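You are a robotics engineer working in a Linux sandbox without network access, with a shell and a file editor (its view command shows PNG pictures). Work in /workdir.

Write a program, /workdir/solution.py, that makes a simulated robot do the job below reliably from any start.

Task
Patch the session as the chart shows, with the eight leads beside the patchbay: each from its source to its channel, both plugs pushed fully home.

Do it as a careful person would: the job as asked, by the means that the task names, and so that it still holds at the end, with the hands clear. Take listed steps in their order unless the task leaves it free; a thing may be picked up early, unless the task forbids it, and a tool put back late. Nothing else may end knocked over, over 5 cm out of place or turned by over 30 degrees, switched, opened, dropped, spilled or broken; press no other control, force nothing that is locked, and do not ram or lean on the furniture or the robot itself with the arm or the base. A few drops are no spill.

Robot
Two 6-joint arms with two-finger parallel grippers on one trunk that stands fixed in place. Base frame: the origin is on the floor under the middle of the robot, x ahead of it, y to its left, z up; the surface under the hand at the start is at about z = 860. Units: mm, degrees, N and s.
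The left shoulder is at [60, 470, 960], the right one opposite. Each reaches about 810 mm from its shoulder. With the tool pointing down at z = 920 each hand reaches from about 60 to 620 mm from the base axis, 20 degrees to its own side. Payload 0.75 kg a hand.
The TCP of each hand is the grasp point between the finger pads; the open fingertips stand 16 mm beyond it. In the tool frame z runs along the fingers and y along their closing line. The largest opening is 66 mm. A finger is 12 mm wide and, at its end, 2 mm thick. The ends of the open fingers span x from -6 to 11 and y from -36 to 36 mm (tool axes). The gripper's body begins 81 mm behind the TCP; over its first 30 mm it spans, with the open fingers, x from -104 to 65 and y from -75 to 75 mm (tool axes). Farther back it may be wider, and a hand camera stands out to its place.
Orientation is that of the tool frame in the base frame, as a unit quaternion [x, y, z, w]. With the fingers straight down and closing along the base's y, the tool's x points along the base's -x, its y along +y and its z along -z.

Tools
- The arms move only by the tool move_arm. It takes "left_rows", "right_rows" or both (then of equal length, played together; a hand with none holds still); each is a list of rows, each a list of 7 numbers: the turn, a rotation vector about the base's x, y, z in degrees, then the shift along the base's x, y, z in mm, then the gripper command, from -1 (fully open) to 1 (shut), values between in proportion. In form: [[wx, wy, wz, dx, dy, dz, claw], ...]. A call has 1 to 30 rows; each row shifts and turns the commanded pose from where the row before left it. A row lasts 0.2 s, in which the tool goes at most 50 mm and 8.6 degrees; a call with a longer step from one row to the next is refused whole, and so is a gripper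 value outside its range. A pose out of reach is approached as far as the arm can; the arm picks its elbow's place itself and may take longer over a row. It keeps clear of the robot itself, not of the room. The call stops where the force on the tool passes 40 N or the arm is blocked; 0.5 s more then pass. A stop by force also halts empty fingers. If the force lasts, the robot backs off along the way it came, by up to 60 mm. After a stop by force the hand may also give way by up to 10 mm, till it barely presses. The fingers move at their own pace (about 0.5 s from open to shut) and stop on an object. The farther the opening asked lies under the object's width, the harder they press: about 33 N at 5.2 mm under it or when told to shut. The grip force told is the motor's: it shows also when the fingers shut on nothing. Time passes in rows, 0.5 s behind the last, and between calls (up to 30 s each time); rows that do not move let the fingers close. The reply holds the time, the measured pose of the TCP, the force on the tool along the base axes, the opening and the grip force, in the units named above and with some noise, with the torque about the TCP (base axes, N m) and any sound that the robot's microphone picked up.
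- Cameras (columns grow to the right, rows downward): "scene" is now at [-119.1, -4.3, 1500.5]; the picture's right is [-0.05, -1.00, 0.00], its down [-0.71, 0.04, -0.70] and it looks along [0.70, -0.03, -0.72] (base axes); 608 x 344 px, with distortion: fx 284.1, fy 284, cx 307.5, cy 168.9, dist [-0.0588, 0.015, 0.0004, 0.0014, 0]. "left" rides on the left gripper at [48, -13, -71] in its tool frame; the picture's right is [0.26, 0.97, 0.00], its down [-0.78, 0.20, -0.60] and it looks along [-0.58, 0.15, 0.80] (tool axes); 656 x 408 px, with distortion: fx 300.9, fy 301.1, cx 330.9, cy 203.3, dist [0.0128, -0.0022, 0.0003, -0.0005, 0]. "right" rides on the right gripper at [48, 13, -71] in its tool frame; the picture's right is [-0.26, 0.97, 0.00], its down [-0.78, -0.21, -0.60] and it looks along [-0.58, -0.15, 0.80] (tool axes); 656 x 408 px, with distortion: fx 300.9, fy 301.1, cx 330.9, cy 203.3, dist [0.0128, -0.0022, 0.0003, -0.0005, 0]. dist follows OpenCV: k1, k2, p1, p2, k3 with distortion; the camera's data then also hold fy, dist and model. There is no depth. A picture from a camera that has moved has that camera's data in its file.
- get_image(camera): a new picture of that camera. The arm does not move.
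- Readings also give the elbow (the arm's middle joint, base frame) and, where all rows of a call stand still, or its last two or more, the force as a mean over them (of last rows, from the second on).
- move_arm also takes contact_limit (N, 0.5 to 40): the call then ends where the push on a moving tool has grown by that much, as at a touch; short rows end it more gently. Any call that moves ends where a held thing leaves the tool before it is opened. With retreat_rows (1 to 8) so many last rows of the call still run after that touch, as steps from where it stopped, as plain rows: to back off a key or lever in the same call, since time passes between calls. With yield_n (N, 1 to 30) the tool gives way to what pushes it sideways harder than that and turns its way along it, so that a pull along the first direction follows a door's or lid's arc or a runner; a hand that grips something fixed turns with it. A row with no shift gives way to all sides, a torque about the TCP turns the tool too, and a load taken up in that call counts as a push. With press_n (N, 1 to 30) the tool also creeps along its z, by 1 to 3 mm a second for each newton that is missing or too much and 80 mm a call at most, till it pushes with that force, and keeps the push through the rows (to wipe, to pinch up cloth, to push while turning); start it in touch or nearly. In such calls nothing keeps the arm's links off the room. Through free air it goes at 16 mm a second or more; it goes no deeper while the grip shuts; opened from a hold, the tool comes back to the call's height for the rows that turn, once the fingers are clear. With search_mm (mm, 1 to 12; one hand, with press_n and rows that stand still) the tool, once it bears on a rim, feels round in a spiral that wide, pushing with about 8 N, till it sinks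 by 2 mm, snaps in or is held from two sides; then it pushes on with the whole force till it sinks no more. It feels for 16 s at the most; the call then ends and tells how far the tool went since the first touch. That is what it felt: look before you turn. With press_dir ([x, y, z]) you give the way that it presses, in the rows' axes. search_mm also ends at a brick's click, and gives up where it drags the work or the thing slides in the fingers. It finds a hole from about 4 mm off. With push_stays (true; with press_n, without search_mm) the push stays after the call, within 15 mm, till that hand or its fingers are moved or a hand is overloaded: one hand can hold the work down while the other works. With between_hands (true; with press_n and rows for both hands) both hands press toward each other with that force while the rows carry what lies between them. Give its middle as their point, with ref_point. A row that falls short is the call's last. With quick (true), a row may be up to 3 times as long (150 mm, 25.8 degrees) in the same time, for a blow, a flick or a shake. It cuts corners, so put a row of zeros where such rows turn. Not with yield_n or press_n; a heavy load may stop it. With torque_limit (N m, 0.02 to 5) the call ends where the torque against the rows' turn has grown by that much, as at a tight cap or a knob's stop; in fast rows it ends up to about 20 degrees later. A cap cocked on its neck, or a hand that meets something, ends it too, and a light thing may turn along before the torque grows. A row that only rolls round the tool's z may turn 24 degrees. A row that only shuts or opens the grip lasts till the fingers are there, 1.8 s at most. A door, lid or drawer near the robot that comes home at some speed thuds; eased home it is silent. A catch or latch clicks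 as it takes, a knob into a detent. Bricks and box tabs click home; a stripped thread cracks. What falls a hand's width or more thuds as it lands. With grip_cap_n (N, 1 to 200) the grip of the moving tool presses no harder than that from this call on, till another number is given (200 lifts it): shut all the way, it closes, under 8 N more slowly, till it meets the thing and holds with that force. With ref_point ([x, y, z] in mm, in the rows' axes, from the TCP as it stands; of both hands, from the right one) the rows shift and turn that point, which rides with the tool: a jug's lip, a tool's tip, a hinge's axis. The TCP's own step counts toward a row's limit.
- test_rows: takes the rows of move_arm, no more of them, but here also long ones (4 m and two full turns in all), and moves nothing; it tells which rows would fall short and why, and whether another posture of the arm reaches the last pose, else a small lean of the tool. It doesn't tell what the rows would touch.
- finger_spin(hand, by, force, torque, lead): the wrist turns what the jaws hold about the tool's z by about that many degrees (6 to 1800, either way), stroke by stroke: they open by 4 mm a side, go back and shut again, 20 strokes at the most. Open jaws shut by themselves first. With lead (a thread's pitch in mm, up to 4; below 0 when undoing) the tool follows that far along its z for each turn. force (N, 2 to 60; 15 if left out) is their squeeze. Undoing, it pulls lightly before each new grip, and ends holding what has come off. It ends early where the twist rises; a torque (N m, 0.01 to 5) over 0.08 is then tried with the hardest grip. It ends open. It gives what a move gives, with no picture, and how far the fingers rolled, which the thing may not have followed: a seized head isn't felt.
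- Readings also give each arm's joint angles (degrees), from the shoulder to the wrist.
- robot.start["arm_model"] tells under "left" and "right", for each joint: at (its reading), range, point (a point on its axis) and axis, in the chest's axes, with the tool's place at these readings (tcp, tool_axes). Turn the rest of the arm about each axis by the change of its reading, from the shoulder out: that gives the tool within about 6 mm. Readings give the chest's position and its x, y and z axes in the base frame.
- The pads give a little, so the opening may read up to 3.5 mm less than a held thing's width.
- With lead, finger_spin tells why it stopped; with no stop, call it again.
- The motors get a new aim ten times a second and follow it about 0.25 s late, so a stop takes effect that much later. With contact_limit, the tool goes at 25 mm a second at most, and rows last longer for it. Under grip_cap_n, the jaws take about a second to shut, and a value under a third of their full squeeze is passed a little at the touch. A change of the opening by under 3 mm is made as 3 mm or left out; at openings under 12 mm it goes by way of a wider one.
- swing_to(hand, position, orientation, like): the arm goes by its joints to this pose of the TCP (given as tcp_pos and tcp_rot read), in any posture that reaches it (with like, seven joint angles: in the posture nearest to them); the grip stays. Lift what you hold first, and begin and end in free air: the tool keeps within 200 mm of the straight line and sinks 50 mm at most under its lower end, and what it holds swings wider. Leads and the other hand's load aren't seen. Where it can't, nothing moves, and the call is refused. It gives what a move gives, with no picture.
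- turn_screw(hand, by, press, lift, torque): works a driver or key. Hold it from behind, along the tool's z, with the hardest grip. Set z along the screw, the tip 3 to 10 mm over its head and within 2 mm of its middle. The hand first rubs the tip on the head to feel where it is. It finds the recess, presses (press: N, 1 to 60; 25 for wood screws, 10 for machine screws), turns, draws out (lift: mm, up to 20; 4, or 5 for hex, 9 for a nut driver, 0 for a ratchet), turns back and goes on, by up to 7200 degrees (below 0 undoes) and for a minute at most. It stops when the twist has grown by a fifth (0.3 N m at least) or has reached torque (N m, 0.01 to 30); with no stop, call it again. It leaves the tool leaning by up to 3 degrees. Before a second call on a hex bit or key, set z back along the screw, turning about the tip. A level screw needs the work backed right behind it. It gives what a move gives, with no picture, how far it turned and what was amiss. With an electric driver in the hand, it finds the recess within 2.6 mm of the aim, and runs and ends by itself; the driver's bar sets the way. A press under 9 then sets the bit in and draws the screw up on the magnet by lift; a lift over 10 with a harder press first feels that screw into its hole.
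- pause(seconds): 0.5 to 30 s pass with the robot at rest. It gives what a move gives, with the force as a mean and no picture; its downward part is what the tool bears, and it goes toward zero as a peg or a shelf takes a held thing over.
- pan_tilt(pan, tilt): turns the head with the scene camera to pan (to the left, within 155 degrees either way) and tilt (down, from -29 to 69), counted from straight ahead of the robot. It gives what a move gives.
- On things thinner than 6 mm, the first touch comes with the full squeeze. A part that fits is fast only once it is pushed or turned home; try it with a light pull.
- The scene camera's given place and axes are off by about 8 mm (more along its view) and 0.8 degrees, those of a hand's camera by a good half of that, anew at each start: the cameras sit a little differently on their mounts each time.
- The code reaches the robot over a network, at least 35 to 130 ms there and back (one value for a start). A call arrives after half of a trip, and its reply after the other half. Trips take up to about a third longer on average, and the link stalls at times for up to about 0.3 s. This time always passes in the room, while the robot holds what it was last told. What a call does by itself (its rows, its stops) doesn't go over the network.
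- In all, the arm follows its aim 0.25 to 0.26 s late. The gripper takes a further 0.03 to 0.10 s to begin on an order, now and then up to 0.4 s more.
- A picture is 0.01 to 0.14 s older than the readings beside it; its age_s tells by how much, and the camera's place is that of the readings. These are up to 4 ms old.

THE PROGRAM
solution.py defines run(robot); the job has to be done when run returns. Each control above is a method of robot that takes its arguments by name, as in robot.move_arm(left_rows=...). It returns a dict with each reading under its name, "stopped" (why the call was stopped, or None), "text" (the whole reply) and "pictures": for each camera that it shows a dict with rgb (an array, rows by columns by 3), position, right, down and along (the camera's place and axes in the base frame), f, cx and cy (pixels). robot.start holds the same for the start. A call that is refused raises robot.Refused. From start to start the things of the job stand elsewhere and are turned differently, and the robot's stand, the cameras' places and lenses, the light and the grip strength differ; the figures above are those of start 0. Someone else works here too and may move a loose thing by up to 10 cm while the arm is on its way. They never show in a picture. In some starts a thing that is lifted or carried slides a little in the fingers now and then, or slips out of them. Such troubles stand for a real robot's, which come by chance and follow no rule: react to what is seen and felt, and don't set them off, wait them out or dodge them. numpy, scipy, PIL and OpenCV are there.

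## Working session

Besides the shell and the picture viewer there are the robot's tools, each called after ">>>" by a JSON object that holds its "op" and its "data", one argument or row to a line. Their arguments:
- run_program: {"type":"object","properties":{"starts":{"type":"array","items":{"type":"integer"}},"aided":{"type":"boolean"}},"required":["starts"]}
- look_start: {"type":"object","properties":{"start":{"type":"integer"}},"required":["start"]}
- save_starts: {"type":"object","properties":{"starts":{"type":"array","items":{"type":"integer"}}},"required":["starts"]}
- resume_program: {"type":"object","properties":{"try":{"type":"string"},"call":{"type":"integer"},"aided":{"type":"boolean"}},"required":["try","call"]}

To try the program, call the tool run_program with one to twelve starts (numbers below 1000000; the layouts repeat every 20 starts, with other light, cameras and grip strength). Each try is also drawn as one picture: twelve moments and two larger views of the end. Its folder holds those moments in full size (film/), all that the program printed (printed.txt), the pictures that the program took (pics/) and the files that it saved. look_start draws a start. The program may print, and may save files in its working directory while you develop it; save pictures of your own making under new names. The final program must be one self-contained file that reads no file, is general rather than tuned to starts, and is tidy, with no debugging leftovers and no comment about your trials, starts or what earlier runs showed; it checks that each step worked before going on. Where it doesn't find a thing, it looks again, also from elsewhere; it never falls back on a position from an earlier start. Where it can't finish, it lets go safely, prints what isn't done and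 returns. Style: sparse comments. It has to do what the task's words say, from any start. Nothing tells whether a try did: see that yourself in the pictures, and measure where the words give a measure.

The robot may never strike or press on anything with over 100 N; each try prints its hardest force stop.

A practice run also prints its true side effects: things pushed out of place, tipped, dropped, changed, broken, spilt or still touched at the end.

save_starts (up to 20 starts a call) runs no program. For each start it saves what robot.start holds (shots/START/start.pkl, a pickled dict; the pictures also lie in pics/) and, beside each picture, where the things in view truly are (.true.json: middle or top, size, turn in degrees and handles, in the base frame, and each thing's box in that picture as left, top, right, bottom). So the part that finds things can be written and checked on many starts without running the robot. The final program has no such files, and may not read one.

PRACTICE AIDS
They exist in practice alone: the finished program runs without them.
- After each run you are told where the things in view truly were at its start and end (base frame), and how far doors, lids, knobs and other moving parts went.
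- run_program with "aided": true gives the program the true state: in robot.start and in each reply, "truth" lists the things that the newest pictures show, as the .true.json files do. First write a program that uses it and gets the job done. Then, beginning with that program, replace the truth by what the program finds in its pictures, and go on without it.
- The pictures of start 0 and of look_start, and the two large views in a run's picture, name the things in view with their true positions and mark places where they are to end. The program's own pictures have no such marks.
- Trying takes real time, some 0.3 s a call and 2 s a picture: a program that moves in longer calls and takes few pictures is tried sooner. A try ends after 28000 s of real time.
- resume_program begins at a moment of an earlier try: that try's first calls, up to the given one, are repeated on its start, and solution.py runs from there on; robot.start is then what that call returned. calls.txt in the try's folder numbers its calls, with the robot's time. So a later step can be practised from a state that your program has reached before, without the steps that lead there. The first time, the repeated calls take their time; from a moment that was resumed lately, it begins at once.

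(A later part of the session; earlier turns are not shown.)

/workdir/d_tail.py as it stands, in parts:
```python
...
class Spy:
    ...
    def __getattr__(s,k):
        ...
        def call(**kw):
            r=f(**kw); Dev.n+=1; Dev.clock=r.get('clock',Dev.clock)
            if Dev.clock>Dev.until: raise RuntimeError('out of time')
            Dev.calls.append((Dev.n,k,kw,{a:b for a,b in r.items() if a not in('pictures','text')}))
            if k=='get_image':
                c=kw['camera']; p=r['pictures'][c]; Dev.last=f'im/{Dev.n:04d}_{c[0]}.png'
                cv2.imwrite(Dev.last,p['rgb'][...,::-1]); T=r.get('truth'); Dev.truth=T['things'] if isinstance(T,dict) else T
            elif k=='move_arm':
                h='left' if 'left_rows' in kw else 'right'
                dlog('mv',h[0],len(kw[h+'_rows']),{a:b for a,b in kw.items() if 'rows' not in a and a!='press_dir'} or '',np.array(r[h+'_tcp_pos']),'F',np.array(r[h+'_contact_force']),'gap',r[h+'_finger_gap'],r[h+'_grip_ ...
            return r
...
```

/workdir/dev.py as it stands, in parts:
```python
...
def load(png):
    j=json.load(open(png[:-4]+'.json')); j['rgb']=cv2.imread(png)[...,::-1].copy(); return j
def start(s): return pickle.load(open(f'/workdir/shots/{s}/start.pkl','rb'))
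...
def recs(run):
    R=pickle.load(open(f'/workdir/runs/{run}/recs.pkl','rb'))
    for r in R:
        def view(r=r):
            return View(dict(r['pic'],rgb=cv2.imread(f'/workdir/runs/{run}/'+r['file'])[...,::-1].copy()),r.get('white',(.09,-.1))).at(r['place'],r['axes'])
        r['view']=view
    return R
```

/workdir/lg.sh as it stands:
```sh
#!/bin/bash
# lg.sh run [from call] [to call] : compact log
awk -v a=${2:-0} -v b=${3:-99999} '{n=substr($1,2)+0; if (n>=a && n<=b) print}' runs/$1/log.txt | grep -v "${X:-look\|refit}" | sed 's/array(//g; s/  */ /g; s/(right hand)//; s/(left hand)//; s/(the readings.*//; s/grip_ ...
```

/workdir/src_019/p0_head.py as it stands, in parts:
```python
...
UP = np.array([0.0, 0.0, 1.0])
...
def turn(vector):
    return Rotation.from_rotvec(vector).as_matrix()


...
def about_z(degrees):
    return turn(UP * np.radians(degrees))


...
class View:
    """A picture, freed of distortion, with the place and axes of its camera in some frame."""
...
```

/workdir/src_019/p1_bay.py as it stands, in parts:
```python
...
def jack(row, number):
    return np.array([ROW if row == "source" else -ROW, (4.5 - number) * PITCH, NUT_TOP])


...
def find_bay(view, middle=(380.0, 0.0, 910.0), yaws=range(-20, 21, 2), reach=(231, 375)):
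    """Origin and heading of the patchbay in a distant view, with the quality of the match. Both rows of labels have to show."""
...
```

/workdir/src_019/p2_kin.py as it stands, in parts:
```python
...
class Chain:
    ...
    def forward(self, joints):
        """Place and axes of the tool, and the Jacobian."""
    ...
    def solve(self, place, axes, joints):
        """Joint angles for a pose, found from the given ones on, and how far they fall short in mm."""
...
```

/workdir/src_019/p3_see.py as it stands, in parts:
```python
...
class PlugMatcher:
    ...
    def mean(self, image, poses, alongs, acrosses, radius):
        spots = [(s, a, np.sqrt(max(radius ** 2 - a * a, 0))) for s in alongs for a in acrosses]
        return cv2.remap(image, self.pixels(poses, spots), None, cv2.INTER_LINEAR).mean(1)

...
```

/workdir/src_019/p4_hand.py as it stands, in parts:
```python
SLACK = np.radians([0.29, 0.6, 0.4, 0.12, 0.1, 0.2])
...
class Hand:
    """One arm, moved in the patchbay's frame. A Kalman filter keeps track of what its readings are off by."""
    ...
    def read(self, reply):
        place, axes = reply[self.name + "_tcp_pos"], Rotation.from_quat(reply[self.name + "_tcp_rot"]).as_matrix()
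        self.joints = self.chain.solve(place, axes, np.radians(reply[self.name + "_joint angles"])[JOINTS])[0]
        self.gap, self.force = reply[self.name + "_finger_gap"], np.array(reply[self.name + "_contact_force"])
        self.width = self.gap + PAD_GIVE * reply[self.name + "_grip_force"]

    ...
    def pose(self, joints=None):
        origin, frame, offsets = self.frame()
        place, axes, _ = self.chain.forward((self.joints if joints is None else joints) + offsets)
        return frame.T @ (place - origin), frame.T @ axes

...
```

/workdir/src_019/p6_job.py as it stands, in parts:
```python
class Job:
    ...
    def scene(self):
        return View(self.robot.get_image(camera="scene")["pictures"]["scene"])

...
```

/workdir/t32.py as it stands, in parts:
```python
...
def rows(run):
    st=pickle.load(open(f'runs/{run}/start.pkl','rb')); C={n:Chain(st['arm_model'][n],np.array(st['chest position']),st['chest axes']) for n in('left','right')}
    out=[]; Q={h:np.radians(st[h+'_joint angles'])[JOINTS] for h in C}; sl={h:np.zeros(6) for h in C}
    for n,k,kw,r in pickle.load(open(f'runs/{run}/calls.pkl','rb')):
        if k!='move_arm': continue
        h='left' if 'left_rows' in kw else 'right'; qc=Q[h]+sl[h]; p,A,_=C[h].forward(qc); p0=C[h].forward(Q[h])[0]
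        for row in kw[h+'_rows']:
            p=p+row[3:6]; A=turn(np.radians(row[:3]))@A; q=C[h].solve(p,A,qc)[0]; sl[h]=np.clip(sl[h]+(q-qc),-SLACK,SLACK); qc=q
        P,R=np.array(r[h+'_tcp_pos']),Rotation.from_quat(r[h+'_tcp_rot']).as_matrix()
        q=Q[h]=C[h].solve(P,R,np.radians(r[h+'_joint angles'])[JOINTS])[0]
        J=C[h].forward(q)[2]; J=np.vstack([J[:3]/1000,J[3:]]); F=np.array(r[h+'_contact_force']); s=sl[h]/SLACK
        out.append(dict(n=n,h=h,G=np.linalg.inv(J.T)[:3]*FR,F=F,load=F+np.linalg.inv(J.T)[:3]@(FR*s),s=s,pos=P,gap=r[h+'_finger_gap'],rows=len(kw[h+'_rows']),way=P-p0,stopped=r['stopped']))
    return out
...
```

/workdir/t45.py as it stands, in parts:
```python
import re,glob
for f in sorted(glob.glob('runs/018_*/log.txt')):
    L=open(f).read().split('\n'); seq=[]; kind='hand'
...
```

```bash
cd /workdir && head -60 runs/019_start66/log.txt | cut -c1-220; ls runs/019_start66/im | head -14; cat dev.py mg.py sm.sh ev.sh
```

```text
[1 3] mv l 10  [ 253.5  417.7 1115.7] F [ 5.3 -3.5  5.7] gap 66.0 0.1   
[2 4] mv r 4  [ 257.7 -416.7 1109.2] F [3.3 2.4 4.7] gap 66.0 0.0   
[3 4] bay [365.5 -84.7 910. ] 2.0 0.85
[5 6] mv l 6  [ 320.7  218.9 1041.3] F [-8.7  7.4 -5.9] gap 66.0 0.0   
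[6 6] mount [3.5 0.8 1.4]
[7 10] mv l 14  [ 338.9   78.1 1046.7] F [-9.5 16.3 -8.2] gap 66.0 0.0   
[8 10]    look l [-11.2 171.3 140.8] marks (43, 3) reach 16.0 moved [13.4  8.4  7.8]
[9 14] mv l 15  [ 317.1  183.1 1016.9] F [ 6.9 -9.8  3.4] gap 66.0 0.0   
[10 14]    plugs red [(array([ -8., 209., -43.]), 176, 0, 0.48), (array([ -7., 245., -43.]), 176, 0, 0.46)]
[10 14]    plugs yellow [(array([ 18., 386., -43.]), 179, 0, 0.49), (array([ 17., 351., -43.]), 178, 0, 0.48)]
[10 14]    plugs orange [(array([ 12., 280., -43.]), 179, 0, 0.46), (array([ 12., 316., -43.]), 179, 0, 0.45)]
[11 19] mv l 4  [ 363.4  348.7 1010.6] F [-9.4  2.6 -4. ] gap 66.0 0.1   
[12 19]    plugs yellow [(array([ 29., 388., -43.]), 176, 0, 0.55), (array([ 28., 351., -43.]), 176, 0, 0.51)]
[12 19]    plugs orange [(array([ 22., 314., -43.]), 177, 0, 0.57), (array([ 21., 278., -43.]), 176, 0, 0.52)]
[12 19]    plugs purple [(array([114., 459., -43.]), -158, 0, 0.53), (array([128., 425., -43.]), -157, 0, 0.49)]
[14 23] mv r 3  [ 340.  -387.  1048.9] F [-7.5 -1.9 -4.9] gap 66.0 0.1   
[15 23] mount [ 6.6  5.2 -2.5]
[16 26] mv r 14  [ 344.1 -247.4 1043.4] F [-6.8 -6.9 -3.5] gap 66.0 0.0   
[17 26]    look r [ -25.4 -158.4  133. ] marks (52, 0) reach 16.0 moved [-6.1 -0.9 -0.7]
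[18 30] mv r 15  [ 401.5 -360.1 1021.5] F [-9.6 -2.1 -3.3] gap 66.0 0.0   
[19 30]    look r [  30.4 -275.8  110.7] marks (5, 0) reach 16.0 moved [3.5 2.2 0.8]
[19 30]    plugs green [(array([ 106., -370.,  -43.]), 171, 0, 0.49)]
[19 30]    plugs white [(array([ -17., -320.,  -43.]), -177, 0, 0.6), (array([ -16., -356.,  -43.]), -177, 0, 0.57)]
[19 30]    plugs pink [(array([ -29., -494.,  -43.]), -151, 0, 0.62), (array([ -46., -462.,  -43.]), -151, 0, 0.59)]
[20 34] mv r 4  [ 401.9 -510.9 1018.1] F [-5.1  0.2 -1.4] gap 66.0 0.1   
[21 34]    plugs green [(array([ 100., -407.,  -43.]), 172, 0, 0.53), (array([ 104., -372.,  -43.]), 174, 0, 0.49)]
[21 34]    plugs white [(array([ -16., -359.,  -43.]), -178, 0, 0.57), (array([ -18., -323.,  -43.]), 3, 0, 0.44)]
[21 34]    plugs pink [(array([ -29., -495.,  -43.]), -151, 0, 0.62), (array([ -46., -464.,  -43.]), -151, 0, 0.59)]
[21 34] order ('red', 'orange', 'white', 'yellow', 'purple', 'green', 'blue', 'pink') {1: 's1s2s3s4c1c2c3c4c5', -1: 's1s2s3s4s5s6s7s8c1c2c3c4c5c6c7c8'}
[21 34] == point start
[22 34] bay [365.5 -84.7 910. ] 2.0 0.84 0.85
[22 34] grasp 9.2 13.26 30 [90. 10.]
[23 40] mv l 8  [322.4 130.  926.6] F [0.9 0.1 3.4] gap 66.0 0.1   
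[24 40]    look l [-23.8 223.4  15.4] marks (3, 6) reach 16.0 moved [ 0.8  2.5 -3.1]
[24 40]    plugs red [(array([ -7., 215., -43.]), 176, 0, 0.55), (array([ -5., 250., -43.]), 176, 0, 0.54)]
[24 40] grasp 7.23 9.67 30 [90.  0.]
[24 40]    tight [19. 16. 14. 11.  7.  7.  2.  2.]
[25 42] mv l 7  [345.5 121.9 893.9] F [ 2.1 -1.3  3.4] gap 29.9 0.0   
[26 43] mv l 2  [343.8 120.3 879.5] F [ 1.8  0.8 11.5] gap 29.0 0.1   
[27 45] mv l 1  [343.5 120.5 876.6] F [ 1.7 -0.7  8.7] gap 11.9 32.9   
[27 45] picked at [ 4.5  1.5 10.2]
[28 46] mv l 3  [340.1 118.4 945.1] F [ 0.8  0.9 -5.5] gap 11.9 32.9   
[29 46]    held [ 3.2  0.3 12.9] angle 89.89 side -0.76 q 0.5 tip [-60.4 214.8  23.8] [([-12, 255, -42], 89), ([-18, 215, 27], 90)]
[29 46] == point red {}
[29 46] route [(('source', 1), ('source', 1)), (('channel', 3), ('channel', 3))]
[29 46] pivot 0.21 1 0 [ 25.7 168.4 -33.5] 20.0
[30 49] mv l 8  [361.9 129.9 961.1] F [-8.4 12.9 -3.6] gap 11.9 33.1   
[31 51] mv l 7  [371.4 135.6 947.6] F [ 2.1 -1.2  3.3] gap 11.9 33.6   
[32 52] mv l 2  [369.1 134.4 909.5] F [ 0.9 -2.5  4.3] gap 11.9 32.9   
[33 54] mv l 10 {'grip_cap_n': 10} [381.8 111.1 929.6] F [ 8.5 -9.9  0.4] gap 12.5 9.5   
[34 56] mv l 3 {'grip_cap_n': 200} [379.2 118.8 936. ] F [  8.7 -10.3  -1.2] gap 11.9 32.9   
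[35 57] mv l 2  [372.3 118.6 975.5] F [ 0.6  0.5 -5.6] gap 11.9 32.8   
[36 57]    held [ 2.   0.4 11.5] angle 33.5 side 0.15 q 0.64 tip [ 23.8 178.9  13.6] [([-19, 258, -41], 82), ([28, 206, 46], 31)]
[36 57] route [(('source', 1), ('source', 1)), (('channel', 3), ('channel', 3))]
[37 58] mv l 3  [ 364.6  146.8 1056.7] F [ 0.  -0.4 -6. ] gap 11.9 33.2   
[38 59] mv l 3  [ 351.5  170.2 1140.3] F [-1.6  0.8 -6.2] gap 11.9 33.1   
[39 62] mv l 7  [ 345.8  176.1 1174.5] F [ 7.7 -7.9  7.1] gap 11.9 32.9   
[40 64] mv l 9  [ 341.5  159.7 1177.9] F [ 7.6 -8.7  7.4] gap 11.9 32.9   
[41 65] mv l 4  [ 337.3  133.2 1115.5] F [3.1 0.6 5.6] gap 11.9 33.4   
[42 67] mv l 3  [ 356.7   82.  1040.8] F [-4.9  9.8 -3.6] gap 11.9 32.8   
0003_s.png
0004_l.png
0006_l.png
0008_l.png
0010_l.png
0012_l.png
0013_r.png
0015_r.png
0017_r.png
0019_r.png
0021_r.png
0022_s.png
0024_l.png
0029_l.png
import glob, json, pickle, time, sys
exec(''.join(open(f).read() for f in sorted(glob.glob('/workdir/src/p*.py'))))
def note(*a): pass
np.set_printoptions(precision=2, suppress=True, linewidth=200)
def load(png):
    j=json.load(open(png[:-4]+'.json')); j['rgb']=cv2.imread(png)[...,::-1].copy(); return j
def start(s): return pickle.load(open(f'/workdir/shots/{s}/start.pkl','rb'))
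def logpics(run):
    out=[]
    for e in pickle.load(open(f'/workdir/runs/{run}/log.pkl','rb')):
        if 'img' in e:
            e['pic']['rgb']=cv2.imread(f'/workdir/runs/{run}/'+e['img'])[...,::-1].copy(); out.append(e)
    return out
def tile(ims,cols,path='v/a.png'):
    H=max(i.shape[0] for i in ims); W=max(i.shape[1] for i in ims)
    ims=[np.pad(i,((0,H-i.shape[0]),(0,W-i.shape[1]),(0,0))) for i in ims]
    while len(ims)%cols: ims.append(ims[0]*0)
    cv2.imwrite(path,np.vstack([np.hstack(ims[i:i+cols]) for i in range(0,len(ims),cols)])[...,::-1])
def dot(im,u,c=(0,255,0),r=2): cv2.circle(im,(int(round(u[0]*16)),int(round(u[1]*16))),int(r*16),c,1,cv2.LINE_AA,4)
def draw_plug(im,v,m,a,k=1,c=(0,255,0),off=(0,0)):
    spots=plug_outline((m-v.place)@a>0,False)[0]; M=PlugMatcher.__new__(PlugMatcher); M.view=v
    for u in M.pixels(np.r_[m,a][None],spots[:len(spots)//2])[0]: dot(im,(u-off+.5)*k-.5,c,0.6)
def crop_plug(v,p,text='',size=(130,170),k=2,gamma=.7):
    u=np.round(v.project(p.middle+p.axis*12)); off=u-np.array(size)//2
    im=cv2.warpAffine(v.rgb,np.array([[k,0,(-off[0]+.5)*k-.5],[0,k,(-off[1]+.5)*k-.5]]),(int(size[0]*k),int(size[1]*k)),flags=cv2.INTER_CUBIC)
    im=(255*(im/255.)**gamma).astype(np.uint8); draw_plug(im,v,p.middle,p.axis,k,off=off); cv2.putText(im,text,(2,13),0,.45,(255,255,255),1); return im
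def recs(run):
    R=pickle.load(open(f'/workdir/runs/{run}/recs.pkl','rb'))
    for r in R:
        def view(r=r):
            return View(dict(r['pic'],rgb=cv2.imread(f'/workdir/runs/{run}/'+r['file'])[...,::-1].copy()),r.get('white',(.09,-.1))).at(r['place'],r['axes'])
        r['view']=view
    return R
import sys, cv2, numpy as np
# usage: mg.py out cols scale files...
out,cols,sc=sys.argv[1],int(sys.argv[2]),float(sys.argv[3])
ims=[]
for f in sys.argv[4:]:
    im=cv2.imread(f)
    c=np.zeros((408,656,3),np.uint8); 
    if im.shape[0]>408 or im.shape[1]>656:
        k=min(408/im.shape[0],656/im.shape[1]); im=cv2.resize(im,None,fx=k,fy=k,interpolation=cv2.INTER_AREA)
    c[:im.shape[0],:im.shape[1]]=im[:408,:656]
    c=cv2.resize(c,None,fx=sc,fy=sc,interpolation=cv2.INTER_CUBIC if sc>1 else cv2.INTER_AREA)
    cv2.putText(c,f.split('/')[-1][:-4],(5,c.shape[0]-8),0,0.55,(0,255,255),2)
    ims.append(c)
while len(ims)%cols: ims.append(np.zeros_like(ims[0]))
cv2.imwrite(out,np.vstack([np.hstack(ims[i:i+cols]) for i in range(0,len(ims),cols)]))
#!/bin/bash
# sm.sh run : troubles, snags and finished leads
awk '/TROUBLE|SNAG|CAUGHT|order|unsure|real/ {print} /== point/ { if ($5!=c) {print $1,$2,"LEAD",$5; c=$5} last=$0 } END {print last}' runs/$1/log.txt | tr -d "'" | sed 's/  */ /g; s/TROUBLE/!/' | cut -c1-${W:-230} | paste -sd' ' | fold -w 4000
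#!/bin/bash
# ev.sh run from to : events only
X="look\|refit\|tight\|cords\| mv \|bay \| T (\|standing\|picked at\|mount" W=${W:-150} ./lg.sh $1 $2 $3 | sed 's/== point \([a-z]*\) {.*, \(.*, .*\)}/== \1 \2/; s/ side [-0-9.]*//; s/ \[(\[\([^]]*\)\], \([0-9]*\)), (\[\([^]]*\)\], \([0-9]*\))\]/ T \1 \2 | \3 \4/'
```

```bash
cd /workdir && python3 mg.py v/a.png 2 1.0 runs/019_start66/im/0019_r.png runs/019_start66/im/0021_r.png runs/019_start66/im/0017_r.png runs/019_start66/im/0010_l.png
```

```text
(no output)
```

View /workdir/v/a.png

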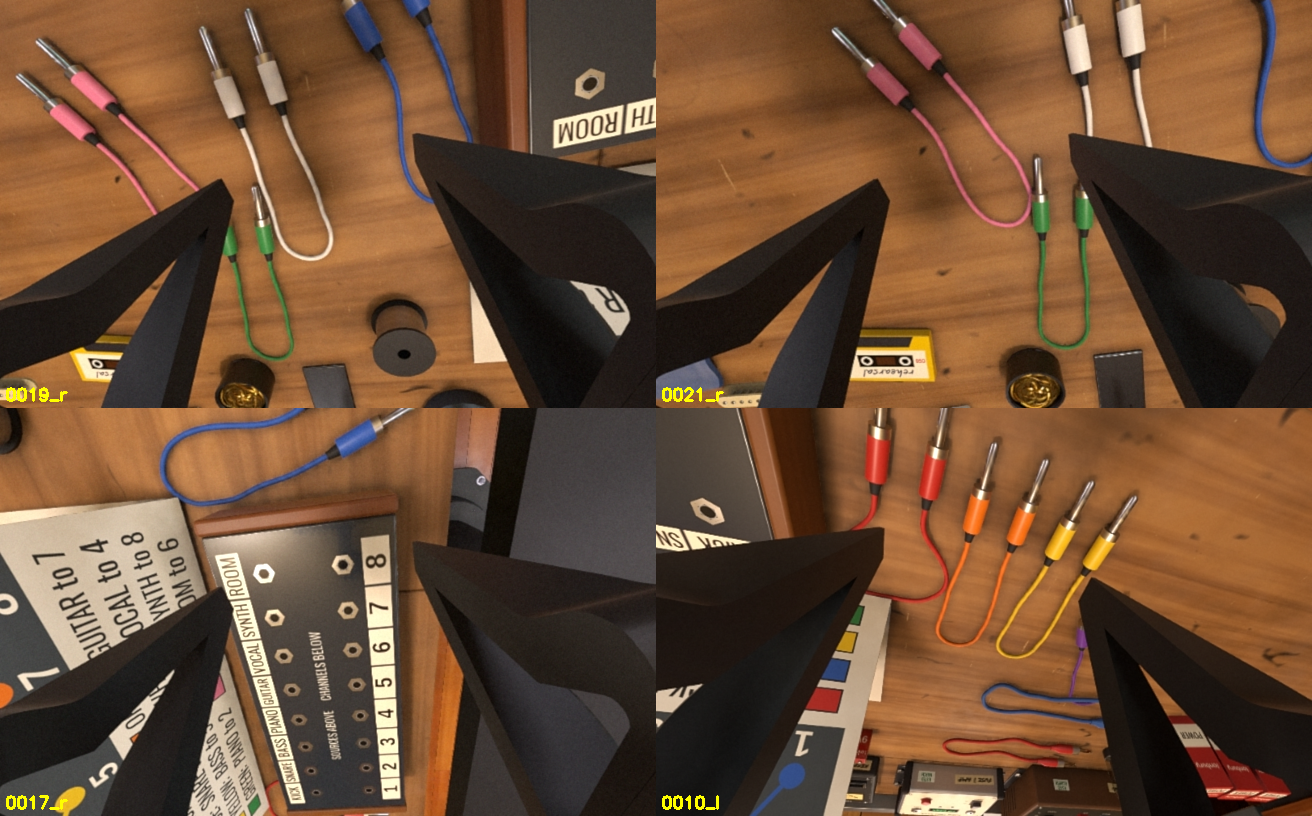

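```bash
cd /workdir && cat > t52.py <<'E'
from dev import *
for s in range(20):
    T=json.load(open(glob.glob(f'shots/{s}/pics/*scene.true.json')[0])); T=T['things'] if isinstance(T,dict) else T
    if s==0: print([t['name'] for t in T][:40], T[0])
    bay=[t for t in T if 'patchbay' in t['name']][0]
    o=np.array(bay['centre']); P=[(t['name'][:2],np.array(t['centre'])-o) for t in T if 'patch plug' in t['name']]
    k=[k for k in bay if 'turn' in k or 'yaw' in k][0]; F=about_z(bay[k] if np.isscalar(bay[k]) else 0)
    print(s,bay[k],len(P),' '.join(f'{n}({q[0]:.0f},{q[1]:.0f})' for n,q in sorted(((n,p) for n,p in P),key=lambda a:a[1][1])[::2]))
E
python3 t52.py 2>&1 | cut -c1-260; X="refit" W=170 ./lg.sh 019_start63 222 245
```

```text
['red patch lead', 'red patch plug', 'red patch plug', 'blue patch lead', 'blue patch plug', 'blue patch plug', 'yellow patch lead', 'yellow patch plug', 'yellow patch plug', 'green patch lead', 'green patch plug', 'green patch plug', 'orange patch lead', 'ora
Traceback (most recent call last):
  File "/workdir/t52.py", line 5, in <module>
    bay=[t for t in T if 'patchbay' in t['name']][0]
        ~~~~~~~~~~~~~~~~~~~~~~~~~~~~~~~~~~~~~~~~~^^^
IndexError: list index out of range
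[222 246] mv l 5 [435.3 177.6 940.6] F [10.7 -8.9 22.4] gap 11.7 33.3 snap 
[223 246] look l [ 25.3 134.1 31.5] marks (6, 7) reach 5.0 moved [-0.1 -0.2 0.1]
[223 246] standing red (S, 1) [-0.2 -0.5 -0.3] [ 0.6 -0.8] q 0.31 ([441.0, 177.0, 916.0], 0)
[223 246] pushed [ 1.5 0.3 -2.1] 23 22 True 0 [0. 0.]
[224 247] mv l 1 [435.1 177.8 940.6] F [ 6.4 -6.1 -2.6] gap 11.7 33.5 
[225 248] mv l 1 [436.7 180. 942.5] F [ 7.4 -6.1 -0.1] gap 23.6 0.0 
[226 250] mv l 6 [ 375.3 197. 1058.1] F [ 0.4 -0.5 -4.7] gap 23.8 0.1 
[226 250] == point red {c1: bl0, s2: bl0, s1: re0}
[227 252] mv l 10 [ 423.4 260.1 1018.3] F [-12.4 6.6 -5.7] gap 66.1 0.1 
[228 252] look l [ 8. 212.6 107.2] marks (16, 23) reach 11.0 moved [-0.3 -0.7 -0.1]
[228 252] plugs red [([ 41., 238., -25.]), 89, -27, 0.64)]
[228 252] grasp 3.66 11.04 30 [28. 35.2]
[229 255] mv l 8 [455.1 243.9 939.6] F [ 1.6 -1.3 4. ] gap 66.1 0.1 
[230 255] plugs red [([ 42., 238., -26.]), 89, -26, 0.66)]
[230 255] grasp 4.94 19.11 30 [55. 9.4]
[231 257] mv l 6 [458.8 282.4 950.7] F [1.2 0.1 3.5] gap 66.1 0.1 
[232 257] look l [ 41. 236.4 39.6] marks (6, 12) reach 11.0 moved [-0.7 -0.9 -0.1]
[232 257] plugs red [([ 41., 237., -26.]), 89, -26, 0.68)]
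[232 257] grasp 4.59 9.19 30 [28. 36.2]
[232 257] tight [19. 14. 11. 8. 6. 4. 1. -1. -3.]
[233 260] mv l 8 [459.6 256.8 912.8] F [ 9.5 -10.7 9.1] gap 30.1 0.1 
[234 261] mv l 2 [461.8 254.9 907.8] F [ 9. -13.8 31.8] gap 30.1 0.1 
[235 262] mv l 1 [461.6 254.9 907.6] F [ 6.1 -13.7 31.7] gap 6.3 33.4 
[235 262] picked at [ 8.8 -5.7 31.6]
[235 262] TROUBLE the fingers missed the plug
[236 263] mv l 1 {cap: 200} [461.9 254.6 907.1] F [ 10.7 -16.7 31.5] gap 26.3 0.0 
[237 264] mv l 3 [456.3 262.7 969. ] F [-1.3 -0.1 -5.3] gap 26.3 0.0 
[238 264] bay [394.6 38.7 910. ] -2.0 0.75 0.76
[238 264] == point red {c1: bl0, s2: bl0, s1: re0}
[239 266] mv l 6 [ 426.4 309.9 1023.5] F [11.4 -6.9 2.7] gap 66.1 0.0 
[240 266] look l [ 8.5 262.2 111.9] marks (11, 18) reach 11.0 moved [ 0.1 -1. -0.3]
[240 266] plugs red [([ 46., 238., -27.]), 90, -25, 0.63)]
[240 266] grasp 4.73 14.41 30 [55. 10.]
[241 269] mv l 7 [459.2 280.9 949.9] F [0.6 0.2 3.9] gap 66.1 0.1 
[242 269] look l [ 41.5 235.4 38.9] marks (6, 13) reach 10.0 moved [-0.7 -0.1 0.3]
[242 269] plugs red [([ 45., 239., -25.]), 89, -27, 0.67)]
[242 269] grasp 4.7 16.78 30 [55. 8.3]
[243 271] mv l 5 [462.3 276.3 906.5] F [ 1.2 -0.5 3.1] gap 30.1 0.0 
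[244 272] mv l 2 [462.2 275.8 892.9] F [ 2. -0.3 4.2] gap 30.1 0.0 
[245 273] mv l 1 [462.1 275.7 892.4] F [ 2.3 -0.4 5.7] gap 11.9 33.0 
[245 273] picked at [ 5. -0. 8.1]
```

```bash
cd /workdir && X="cords" W=170 ./lg.sh 019_start69 296 332
```

```text
[296 351] held [ 3.1 0.2 12.5] angle 37.65 side 1.38 q 0.65 tip [ 24.6 179.2 15.3] [([37, 210, 47], 35), ([-35, 350, -39], 82)]
[296 351] route [((S, 3), (S, 3)), ((C, 4), (C, 5))]
[297 352] mv l 3 [ 454.1 157.5 1061.1] F [ 0. 0.2 -5.8] gap 11.8 32.8 
[298 354] mv l 3 [ 445.3 205. 1142.1] F [-1.9 1. -5.8] gap 11.8 33.2 
[299 356] mv l 6 [ 440.5 216.3 1171.2] F [13. -9.9 9.4] gap 11.8 33.1 
[300 358] mv l 9 [ 434.4 202.7 1176. ] F [10.9 -8.7 9. ] gap 11.8 33.0 
[301 360] mv l 7 [ 430.2 181.1 1145.4] F [ 5.1 -3.8 6.1] gap 11.8 32.6 
[302 361] mv l 1 [ 427.8 168.1 1122.5] F [ 3. -0.6 4.2] gap 11.8 32.7 
[303 362] mv l 3 [ 431.8 77.2 1089.3] F [-7.9 9.6 -5.3] gap 11.8 32.7 
[304 364] mv l 3 [ 435.7 -10.9 1063.6] F [-10.1 13. -5.1] gap 11.8 33.1 
[305 365] mv l 3 [ 439.6 -43.2 1004. ] F [ 1. -1.2 3.7] gap 11.8 33.1 
[306 365] look l [24.8 60. 89. ] marks (13, 9) reach 13.0 moved [0.4 0.6 1.1]
[306 365] held [ 2.4 0.6 13.7] angle 39.73 side 0.64 q 0.49 tip [29.3 56.9 26.8] [([42, 63, 66], 2), ([29, 235, -29], 63)]
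[306 365] now wound 0.0
[307 366] mv l 2 [443.6 -39. 981. ] F [ 9.5 -14.7 0. ] gap 11.8 33.1 
[308 366] look l [29.3 64.7 66.3] marks (15, 12) reach 8.0 moved [-0. -0. -0.3]
[308 366] refit [ 0.4 -0.1 -0.1] 0.46 15
[308 366] T (S, 3) tip [4.3 3.7 3.9] lean [0.1 0.8] ([455.0, -32.0, 951.0], 3)
[309 370] mv l 12 [436.7 -41.3 987.5] F [-10.1 13.3 -3.8] gap 11.8 33.0 
[310 370] look l [22.8 61.6 72.8] marks (17, 10) reach 5.0 moved [0.1 0.1 0.3]
[310 370] refit [ 1.1 -0.4 -0.7] 0.53 17
[310 370] T (S, 3) tip [-1.9 -0.1 10.5] lean [0.5 0.2] ([448.0, -35.0, 958.0], 4)
[311 371] mv l 1 [439.1 -42.7 982.7] F [ 1.3 -1.6 4.6] gap 11.8 33.0 
[312 371] look l [25.5 60.8 67.7] marks (17, 10) reach 5.0 moved [ 0. -0. -0.1]
[312 371] refit [ 2.3 -0.7 -1.6] 0.5 17
[312 371] T (S, 3) tip [-1. 0.8 5.1] lean [-2.1 2.7] ([451.0, -36.0, 953.0], 4)
[313 373] mv l 3 [436.2 -40.4 973.8] F [ 5.8 -8.5 4.4] gap 11.8 33.3 
[314 373] look l [23. 63.1 58.8] marks (13, 15) reach 8.0 moved [-0.3 0. 0.5]
[314 373] refit [-2. 0.5 1.6] 0.52 13
[314 373] T (S, 3) tip [ 0.7 -1.8 -3.2] lean [ 2. -2.2] ([449.0, -35.0, 944.0], 7)
[315 374] mv l 1 [438.4 -39.6 979. ] F [-8.7 14. -1.8] gap 11.8 32.8 
[316 374] look l [25. 63.9 64.3] marks (12, 16) reach 8.0 moved [ 0.2 0.2 -0. ]
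[316 374] refit [ 2.1 -0.7 -1.7] 0.5 12
[316 374] T (S, 3) tip [-1.4 3.7 1.7] lean [-2.3 2.5] ([451.0, -33.0, 949.0], 4)
[317 375] mv l 1 [437.5 -42.2 978.8] F [ 8.9 -14.6 -0.7] gap 11.8 33.2 
[318 375] look l [24.5 61.2 63.4] marks (15, 13) reach 7.0 moved [-0.1 0.1 0.3]
[318 375] refit [-1. 0.6 1. ] 0.53 15
[318 375] T (S, 3) tip [-0.3 -2.1 1.2] lean [-0.7 -0.3] ([450.0, -37.0, 949.0], 7)
[319 376] mv l 1 [436.7 -41.3 981.7] F [ 9.9 -14.1 -0.5] gap 11.8 33.3 
[320 376] look l [23.9 62.1 66.7] marks (15, 12) reach 5.0 moved [-0. -0.1 -0.1]
[320 376] refit [-1.4 0.7 1.2] 0.52 15
[320 376] T (S, 3) tip [ 1.4 -2.1 4.6] lean [ 1.7 -1.3] ([450.0, -36.0, 952.0], 8)
[321 378] mv l 1 [435.1 -39.9 983.5] F [-9.1 13.1 -2.5] gap 11.8 33.2 
[322 378] look l [21.3 63. 68.5] marks (14, 13) reach 6.0 moved [ 0.2 -0. 0. ]
[322 378] refit [ 0.9 -0.2 -0.7] 0.55 14
[322 378] T (S, 3) tip [-2.3 0.5 6.1] lean [0.6 0.2] ([447.0, -34.0, 954.0], 6)
[323 379] mv l 1 [438.7 -39.4 980.2] F [-10.5 12.4 -1.4] gap 11.8 33.2 
[324 379] look l [25.2 63.9 65.3] marks (11, 16) reach 5.0 moved [-0.1 -0. -0.1]
[324 379] refit [-0.3 -0.1 0.2] 0.5 11
[324 379] T (S, 3) tip [1.3 1.4 2.9] lean [0.3 0.3] ([451.0, -33.0, 950.0], 5)
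[325 380] mv l 1 [435.7 -42.3 980.8] F [-7.9 11.7 -3.2] gap 11.8 33.1 
[326 380] look l [21.9 60.9 65.7] marks (13, 15) reach 5.0 moved [0.2 0.1 0.3]
[326 380] refit [-0. -0.2 -0.1] 0.52 13
[326 380] T (S, 3) tip [-2.3 -1.5 3.3] lean [0.1 0.4] ([447.0, -36.0, 951.0], 5)
[327 381] mv l 1 [438.4 -41.4 982. ] F [ 7.8 -12.2 1.8] gap 11.8 32.6 
[328 381] look l [25.5 62.3 66.8] marks (12, 15) reach 5.0 moved [ 0.1 -0.1 -0.2]
[328 381] refit [-0.8 -0. 0.5] 0.54 12
[328 381] T (S, 3) tip [ 1.8 -0.4 4.4] lean [0.5 0.1] ([451.0, -35.0, 952.0], 6)
[329 383] mv l 1 [436.4 -40.4 977.7] F [ 10.6 -13. -0.6] gap 11.8 33.6 
[329 383] TROUBLE the plug doesnt enter
[330 383] mv l 1 {cap: 200} [435.9 -40.3 977.2] F [ 9. -14.5 -0.9] gap 11.8 33.0 
[331 384] mv l 2 [ 437.2 -41. 1004.6] F [ 1.4 1.3 -6.3] gap 11.8 33.1 
[332 384] bay [403.6 -95.2 910. ] -4.0 0.78 0.78
[332 384] == point yellow {s1: re0, c3: re0, c7: or0, s5: or0}
[332 384] route [((S, 3), (S, 3)), ((C, 4), (C, 5))]
[332 384] pivot 1.71 1 0 [ 24.6 169. -34.2] 20.0
```

```bash
cd /workdir && cat > t53.py <<'E'
from dev import *
class R: pass
for run in sorted(glob.glob('runs/019_*'))+sorted(glob.glob('runs/018_*')):
    C=pickle.load(open(run+'/calls.pkl','rb')); r=R(); r.start=pickle.load(open(run+'/start.pkl','rb'))
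    for name in ('left','right'):
        h=Hand(r,name); last=np.zeros(6); E=[[] for _ in range(6)]; ok=False
        for n,k,kw,rep in C:
            if k!='move_arm' or name+'_rows' not in kw: continue
            q0=h.joints; p,A,_=h.chain.forward(q0); q=q0; d=last.copy(); run_=np.zeros(6)
            for row in np.array(kw[name+'_rows']):
                p=p+row[3:6]; A=turn(np.radians(row[:3]))@A; q2=h.chain.solve(p,A,q)[0]; st=q2-q; q=q2
                run_=np.where(st*run_>=0,run_+st,st)
            h.read(rep); moved=h.joints-q0
            new=np.where(np.abs(run_)>2.5*SLACK,np.sign(run_),0)
            free=h.pose()[0][2]>40 and not rep['stopped']
            for j in range(6):
                if free and ok and new[j]*last[j]<0 and np.abs(moved).max()<0.5: E[j].append((q-h.joints)[j]*new[j]/2)
            last=np.where(np.abs(run_)>1e-4,new,last); ok=free
        print(run[5:],name[0],' '.join(f'{np.degrees(np.median(e)):.2f}±{np.degrees(np.subtract(*np.percentile(e,[75,25])))/2:.2f}({len(e)})' if len(e)>2 else '-' for e in E))
print(np.degrees(SLACK))
E
python3 t53.py
```

```text
019_start63 l 0.27±0.05(7) 0.79±0.10(9) 0.73±0.14(12) 0.03±0.13(10) 0.15±0.17(14) 0.38±0.15(9)
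019_start63 r 0.15±0.04(3) 0.67±0.12(8) 0.59±0.09(10) 0.18±0.16(6) 0.18±0.12(9) 0.47±0.09(6)
019_start66 l 0.17±0.07(5) 0.79±0.09(7) 0.64±0.17(14) 0.12±0.06(7) 0.17±0.18(11) 0.49±0.07(10)
019_start66 r 0.28±0.03(7) 0.54±0.08(12) 0.55±0.19(10) 0.16±0.16(10) 0.15±0.16(16) 0.21±0.10(10)
019_start69 l 0.18±0.07(3) 0.78±0.16(11) 0.68±0.20(18) 0.13±0.08(17) 0.22±0.16(16) 0.18±0.19(14)
019_start69 r 0.35±0.05(7) 0.71±0.09(12) 0.69±0.19(10) 0.16±0.09(10) 0.30±0.16(11) 0.33±0.11(7)
019_start75 l 0.18±0.01(3) 0.60±0.10(7) 0.69±0.09(7) 0.08±0.05(8) 0.24±0.06(8) 0.31±0.10(11)
019_start75 r 0.31±0.06(3) 0.69±0.13(8) 0.70±0.13(4) 0.19±0.05(4) 0.21±0.17(9) 0.30±0.02(5)
018_start43 l 0.23±0.07(15) 0.72±0.16(23) 0.56±0.14(50) 0.06±0.14(41) 0.16±0.13(58) 0.27±0.11(39)
018_start43 r 0.20±0.09(26) 0.60±0.12(44) 0.66±0.16(72) 0.10±0.10(65) 0.24±0.15(77) 0.22±0.12(61)
018_start46 l 0.20±0.11(15) 0.62±0.26(41) 0.75±0.25(64) 0.11±0.08(45) 0.16±0.20(61) 0.31±0.09(34)
018_start46 r 0.22±0.06(31) 0.59±0.13(33) 0.40±0.19(43) 0.14±0.09(61) 0.10±0.12(78) 0.20±0.12(59)
018_start49 l 0.19±0.04(19) 0.67±0.06(19) 0.61±0.20(35) 0.12±0.10(29) 0.14±0.13(39) 0.25±0.17(23)
018_start49 r 0.31±0.04(14) 0.70±0.12(41) 0.52±0.20(49) 0.08±0.08(55) 0.13±0.12(55) 0.21±0.10(34)
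018_start55 l 0.20±0.05(7) 0.67±0.15(11) 0.55±0.15(15) 0.05±0.08(12) 0.30±0.11(19) 0.27±0.14(10)
018_start55 r - - 0.41±0.20(15) 0.17±0.06(14) 0.13±0.16(26) 0.28±0.06(17)
[0.29 0.6  0.4  0.12 0.1  0.2 ]
```

```bash
cd /workdir && ls runs/019_start63/film | head -20; python3 mg.py v/a.png 2 1.0 runs/019_start63/im/0232_l.png runs/019_start63/im/0238_s.png runs/019_start63/im/0228_l.png runs/019_start63/im/0240_l.png; grep -n "228\|230\|232" runs/019_start63/log.txt | grep -v mv | head -5 | cut -c1-200
```

```text
00_0s.png
01_26s.png
02_49s.png
03_74s.png
04_96s.png
05_121s.png
06_151s.png
07_191s.png
08_228s.png
09_279s.png
10_332s.png
11_401s.png
351:[228 252]    look l [  8.  212.6 107.2] marks (16, 23) reach 11.0 moved [-0.3 -0.7 -0.1]
352:[228 252]    plugs red [(array([ 41., 238., -25.]), 89, -27, 0.64)]
353:[228 252] grasp 3.66 11.04 30 [28.  35.2]
355:[230 255]    plugs red [(array([ 42., 238., -26.]), 89, -26, 0.66)]
356:[230 255] grasp 4.94 19.11 30 [55.   9.4]
```

View /workdir/v/a.png

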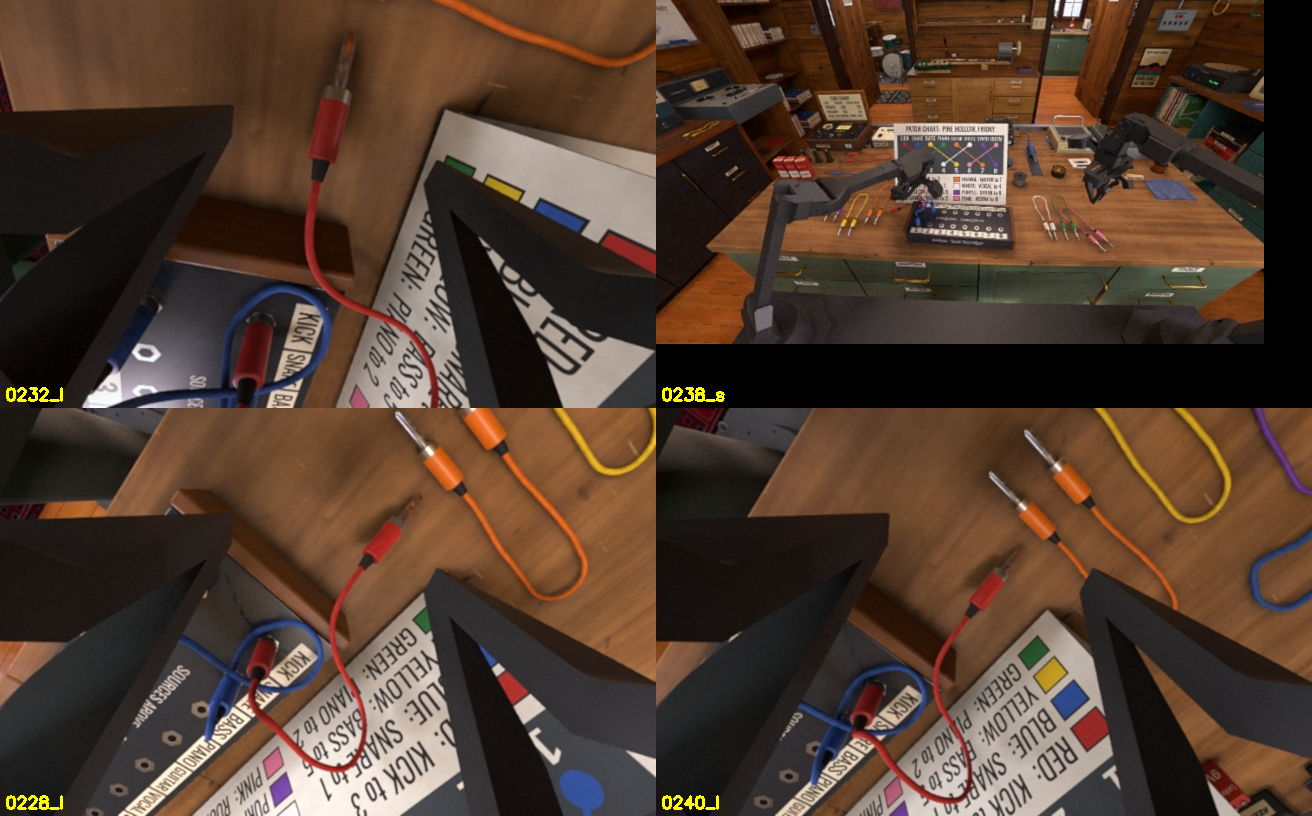

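View /workdir/runs/019_start63/film.png

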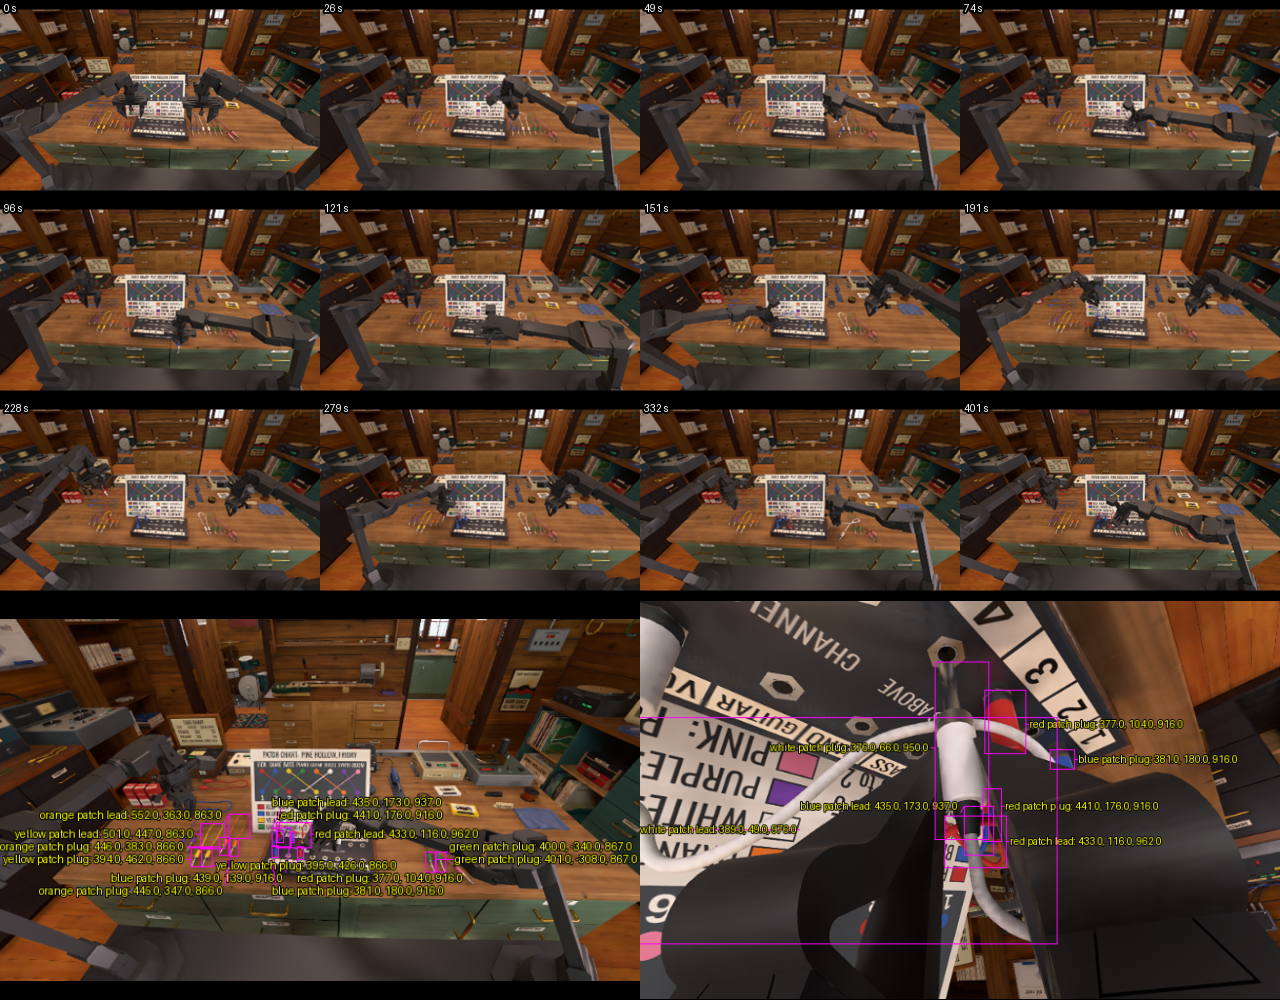

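```bash
cd /workdir && cat > t54.py <<'E'
from dev import *
run='019_start63'
C=pickle.load(open(f'runs/{run}/calls.pkl','rb')); R=recs(run)
r=[r for r in R if r['file'].startswith('im/0232')][0]
class X: pass
x=X(); x.start=pickle.load(open(f'runs/{run}/start.pkl','rb')); h=Hand(x,'left')
n,st=pickle.load(open(f'runs/{run}/ck_0238.pkl','rb')); h.state=st['hands'][1]['state']
for n,k,kw,rep in C:
    if n in (233,234,235):
        h.read(rep); p,A=h.pose(); print(n,p,A.T.round(2).tolist(),rep['left_contact_force'],rep['left_torque'])
        for key in (('source',1),('source',2),('channel',1)): print('  ',key,[ (A.T@(jack(*key)+UP*z-p)).round() for z in (34,44)])
        print('  cheek',[(A.T@(np.array([xx,175,3])-p)).round() for xx in (0,30,70)])
E
python3 t54.py
```

```text
233 [ 43.07 214.09   0.63] [[0.01, 0.82, 0.57], [1.0, -0.03, 0.03], [0.04, 0.57, -0.82]] [9.5, -10.7, 9.1] [-0.64, 0.45, 0.27]
   ('source', 1) [array([-47.,  -9., -75.]), array([-42.,  -9., -83.])]
   ('source', 2) [array([-79.,  -8., -96.]), array([ -73.,   -8., -104.])]
   ('channel', 1) [array([-48., -69., -77.]), array([-42., -69., -85.])]
  cheek [array([-31., -42., -26.]), array([-31., -12., -25.]), array([-30.,  28., -23.])]
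234 [ 45.35 212.32  -4.35] [[0.01, 0.83, 0.56], [1.0, -0.05, 0.04], [0.06, 0.56, -0.83]] [9.0, -13.8, 31.8] [-2.65, 0.71, 0.19]
   ('source', 1) [array([-44., -10., -77.]), array([-39., -10., -85.])]
   ('source', 2) [array([-76.,  -8., -98.]), array([ -70.,   -8., -107.])]
   ('channel', 1) [array([-45., -70., -81.]), array([-40., -69., -89.])]
  cheek [array([-27., -43., -30.]), array([-27., -13., -28.]), array([-26.,  27., -25.])]
235 [ 45.15 212.31  -4.55] [[0.01, 0.83, 0.56], [1.0, -0.05, 0.04], [0.06, 0.56, -0.83]] [6.1, -13.7, 31.7] [-2.63, 0.68, -0.03]
   ('source', 1) [array([-44., -10., -77.]), array([-39.,  -9., -86.])]
   ('source', 2) [array([-76.,  -8., -99.]), array([ -70.,   -8., -107.])]
   ('channel', 1) [array([-45., -70., -81.]), array([-39., -69., -89.])]
  cheek [array([-27., -43., -30.]), array([-27., -13., -28.]), array([-26.,  27., -26.])]
```

```bash
cd /workdir && cat > t52.py <<'E'
from dev import *
for s in range(20):
    T=json.load(open(glob.glob(f'shots/{s}/pics/*scene.true.json')[0])); T=T['things'] if isinstance(T,dict) else T
    o,yaw,q=find_bay(View(start(s)['pictures']['scene'])); F=about_z(yaw)
    P=[(t['name'][:2],F.T@(np.array(t['centre'])-o)) for t in T if 'patch plug' in t['name']]
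    D={}
    for n,p in P: D.setdefault(n,[]).append(p)
    print(s,yaw,round(q,1),' '.join(f'{n}({q[0]:.0f},{q[1]:.0f})' for n,q in sorted(((n,np.mean(p,0)) for n,p in D.items()),key=lambda a:a[1][1])))
E
python3 t52.py 2>&1 | cut -c1-200
```

```text
0 4.0 0.7 gr(-46,-360) bl(-47,-216) re(-46,257) or(3,335) ye(8,406)
1 -4.0 0.7 gr(13,-393) bl(43,-226) re(7,228) or(-45,299) ye(-41,373)
2 -2.0 0.8 gr(9,-396) bl(-3,-240) re(-13,228) or(-9,304) ye(-13,374)
3 -4.0 0.6 gr(50,-367) bl(39,-223) re(22,227) or(46,323) ye(-11,399)
4 -2.0 0.8 gr(4,-367) bl(-12,-224) re(43,243) or(-72,281) ye(86,405)
5 -2.0 0.8 gr(1,-355) bl(-3,-207) re(-20,247) or(-56,335) ye(-25,412)
6 4.0 0.8 gr(64,-379) bl(-75,-225) re(-26,244) or(-2,313) ye(7,385)
7 -2.0 0.8 gr(-37,-377) bl(-35,-226) re(-51,226) or(-35,314) ye(-33,391)
8 0.0 0.8 gr(-7,-409) bl(-53,-248) re(-7,215) or(-10,292) ye(87,358)
9 -6.0 0.8 gr(18,-387) bl(-13,-246) re(-12,230) or(-28,306) ye(-52,378)
10 2.0 0.8 gr(-41,-396) bl(19,-222) re(-19,227) or(-16,299) ye(-14,371)
11 0.0 0.7 gr(-16,-388) bl(7,-217) re(-36,234) or(-16,308) ye(35,379)
12 -2.0 0.7 gr(18,-402) bl(-16,-242) re(-4,222) or(-6,294) ye(-20,366)
13 -2.0 0.8 gr(-2,-373) bl(5,-222) re(-51,232) or(-25,306) ye(-29,394)
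14 4.0 0.7 gr(-17,-384) bl(62,-239) re(26,230) or(56,307) ye(29,383)
15 0.0 0.7 gr(97,-384) bl(-15,-243) re(10,236) or(-9,309) ye(-9,381)
16 0.0 0.8 gr(-17,-392) bl(107,-244) re(-8,216) or(22,300) ye(-10,376)
17 -2.0 0.8 gr(18,-366) bl(14,-220) re(24,249) or(-21,327) ye(-26,403)
18 -4.0 0.8 gr(23,-396) bl(109,-249) re(25,230) or(-66,269) ye(-14,371)
19 -4.0 0.7 gr(-38,-366) bl(83,-223) re(-93,233) or(56,338) ye(-36,403)
```

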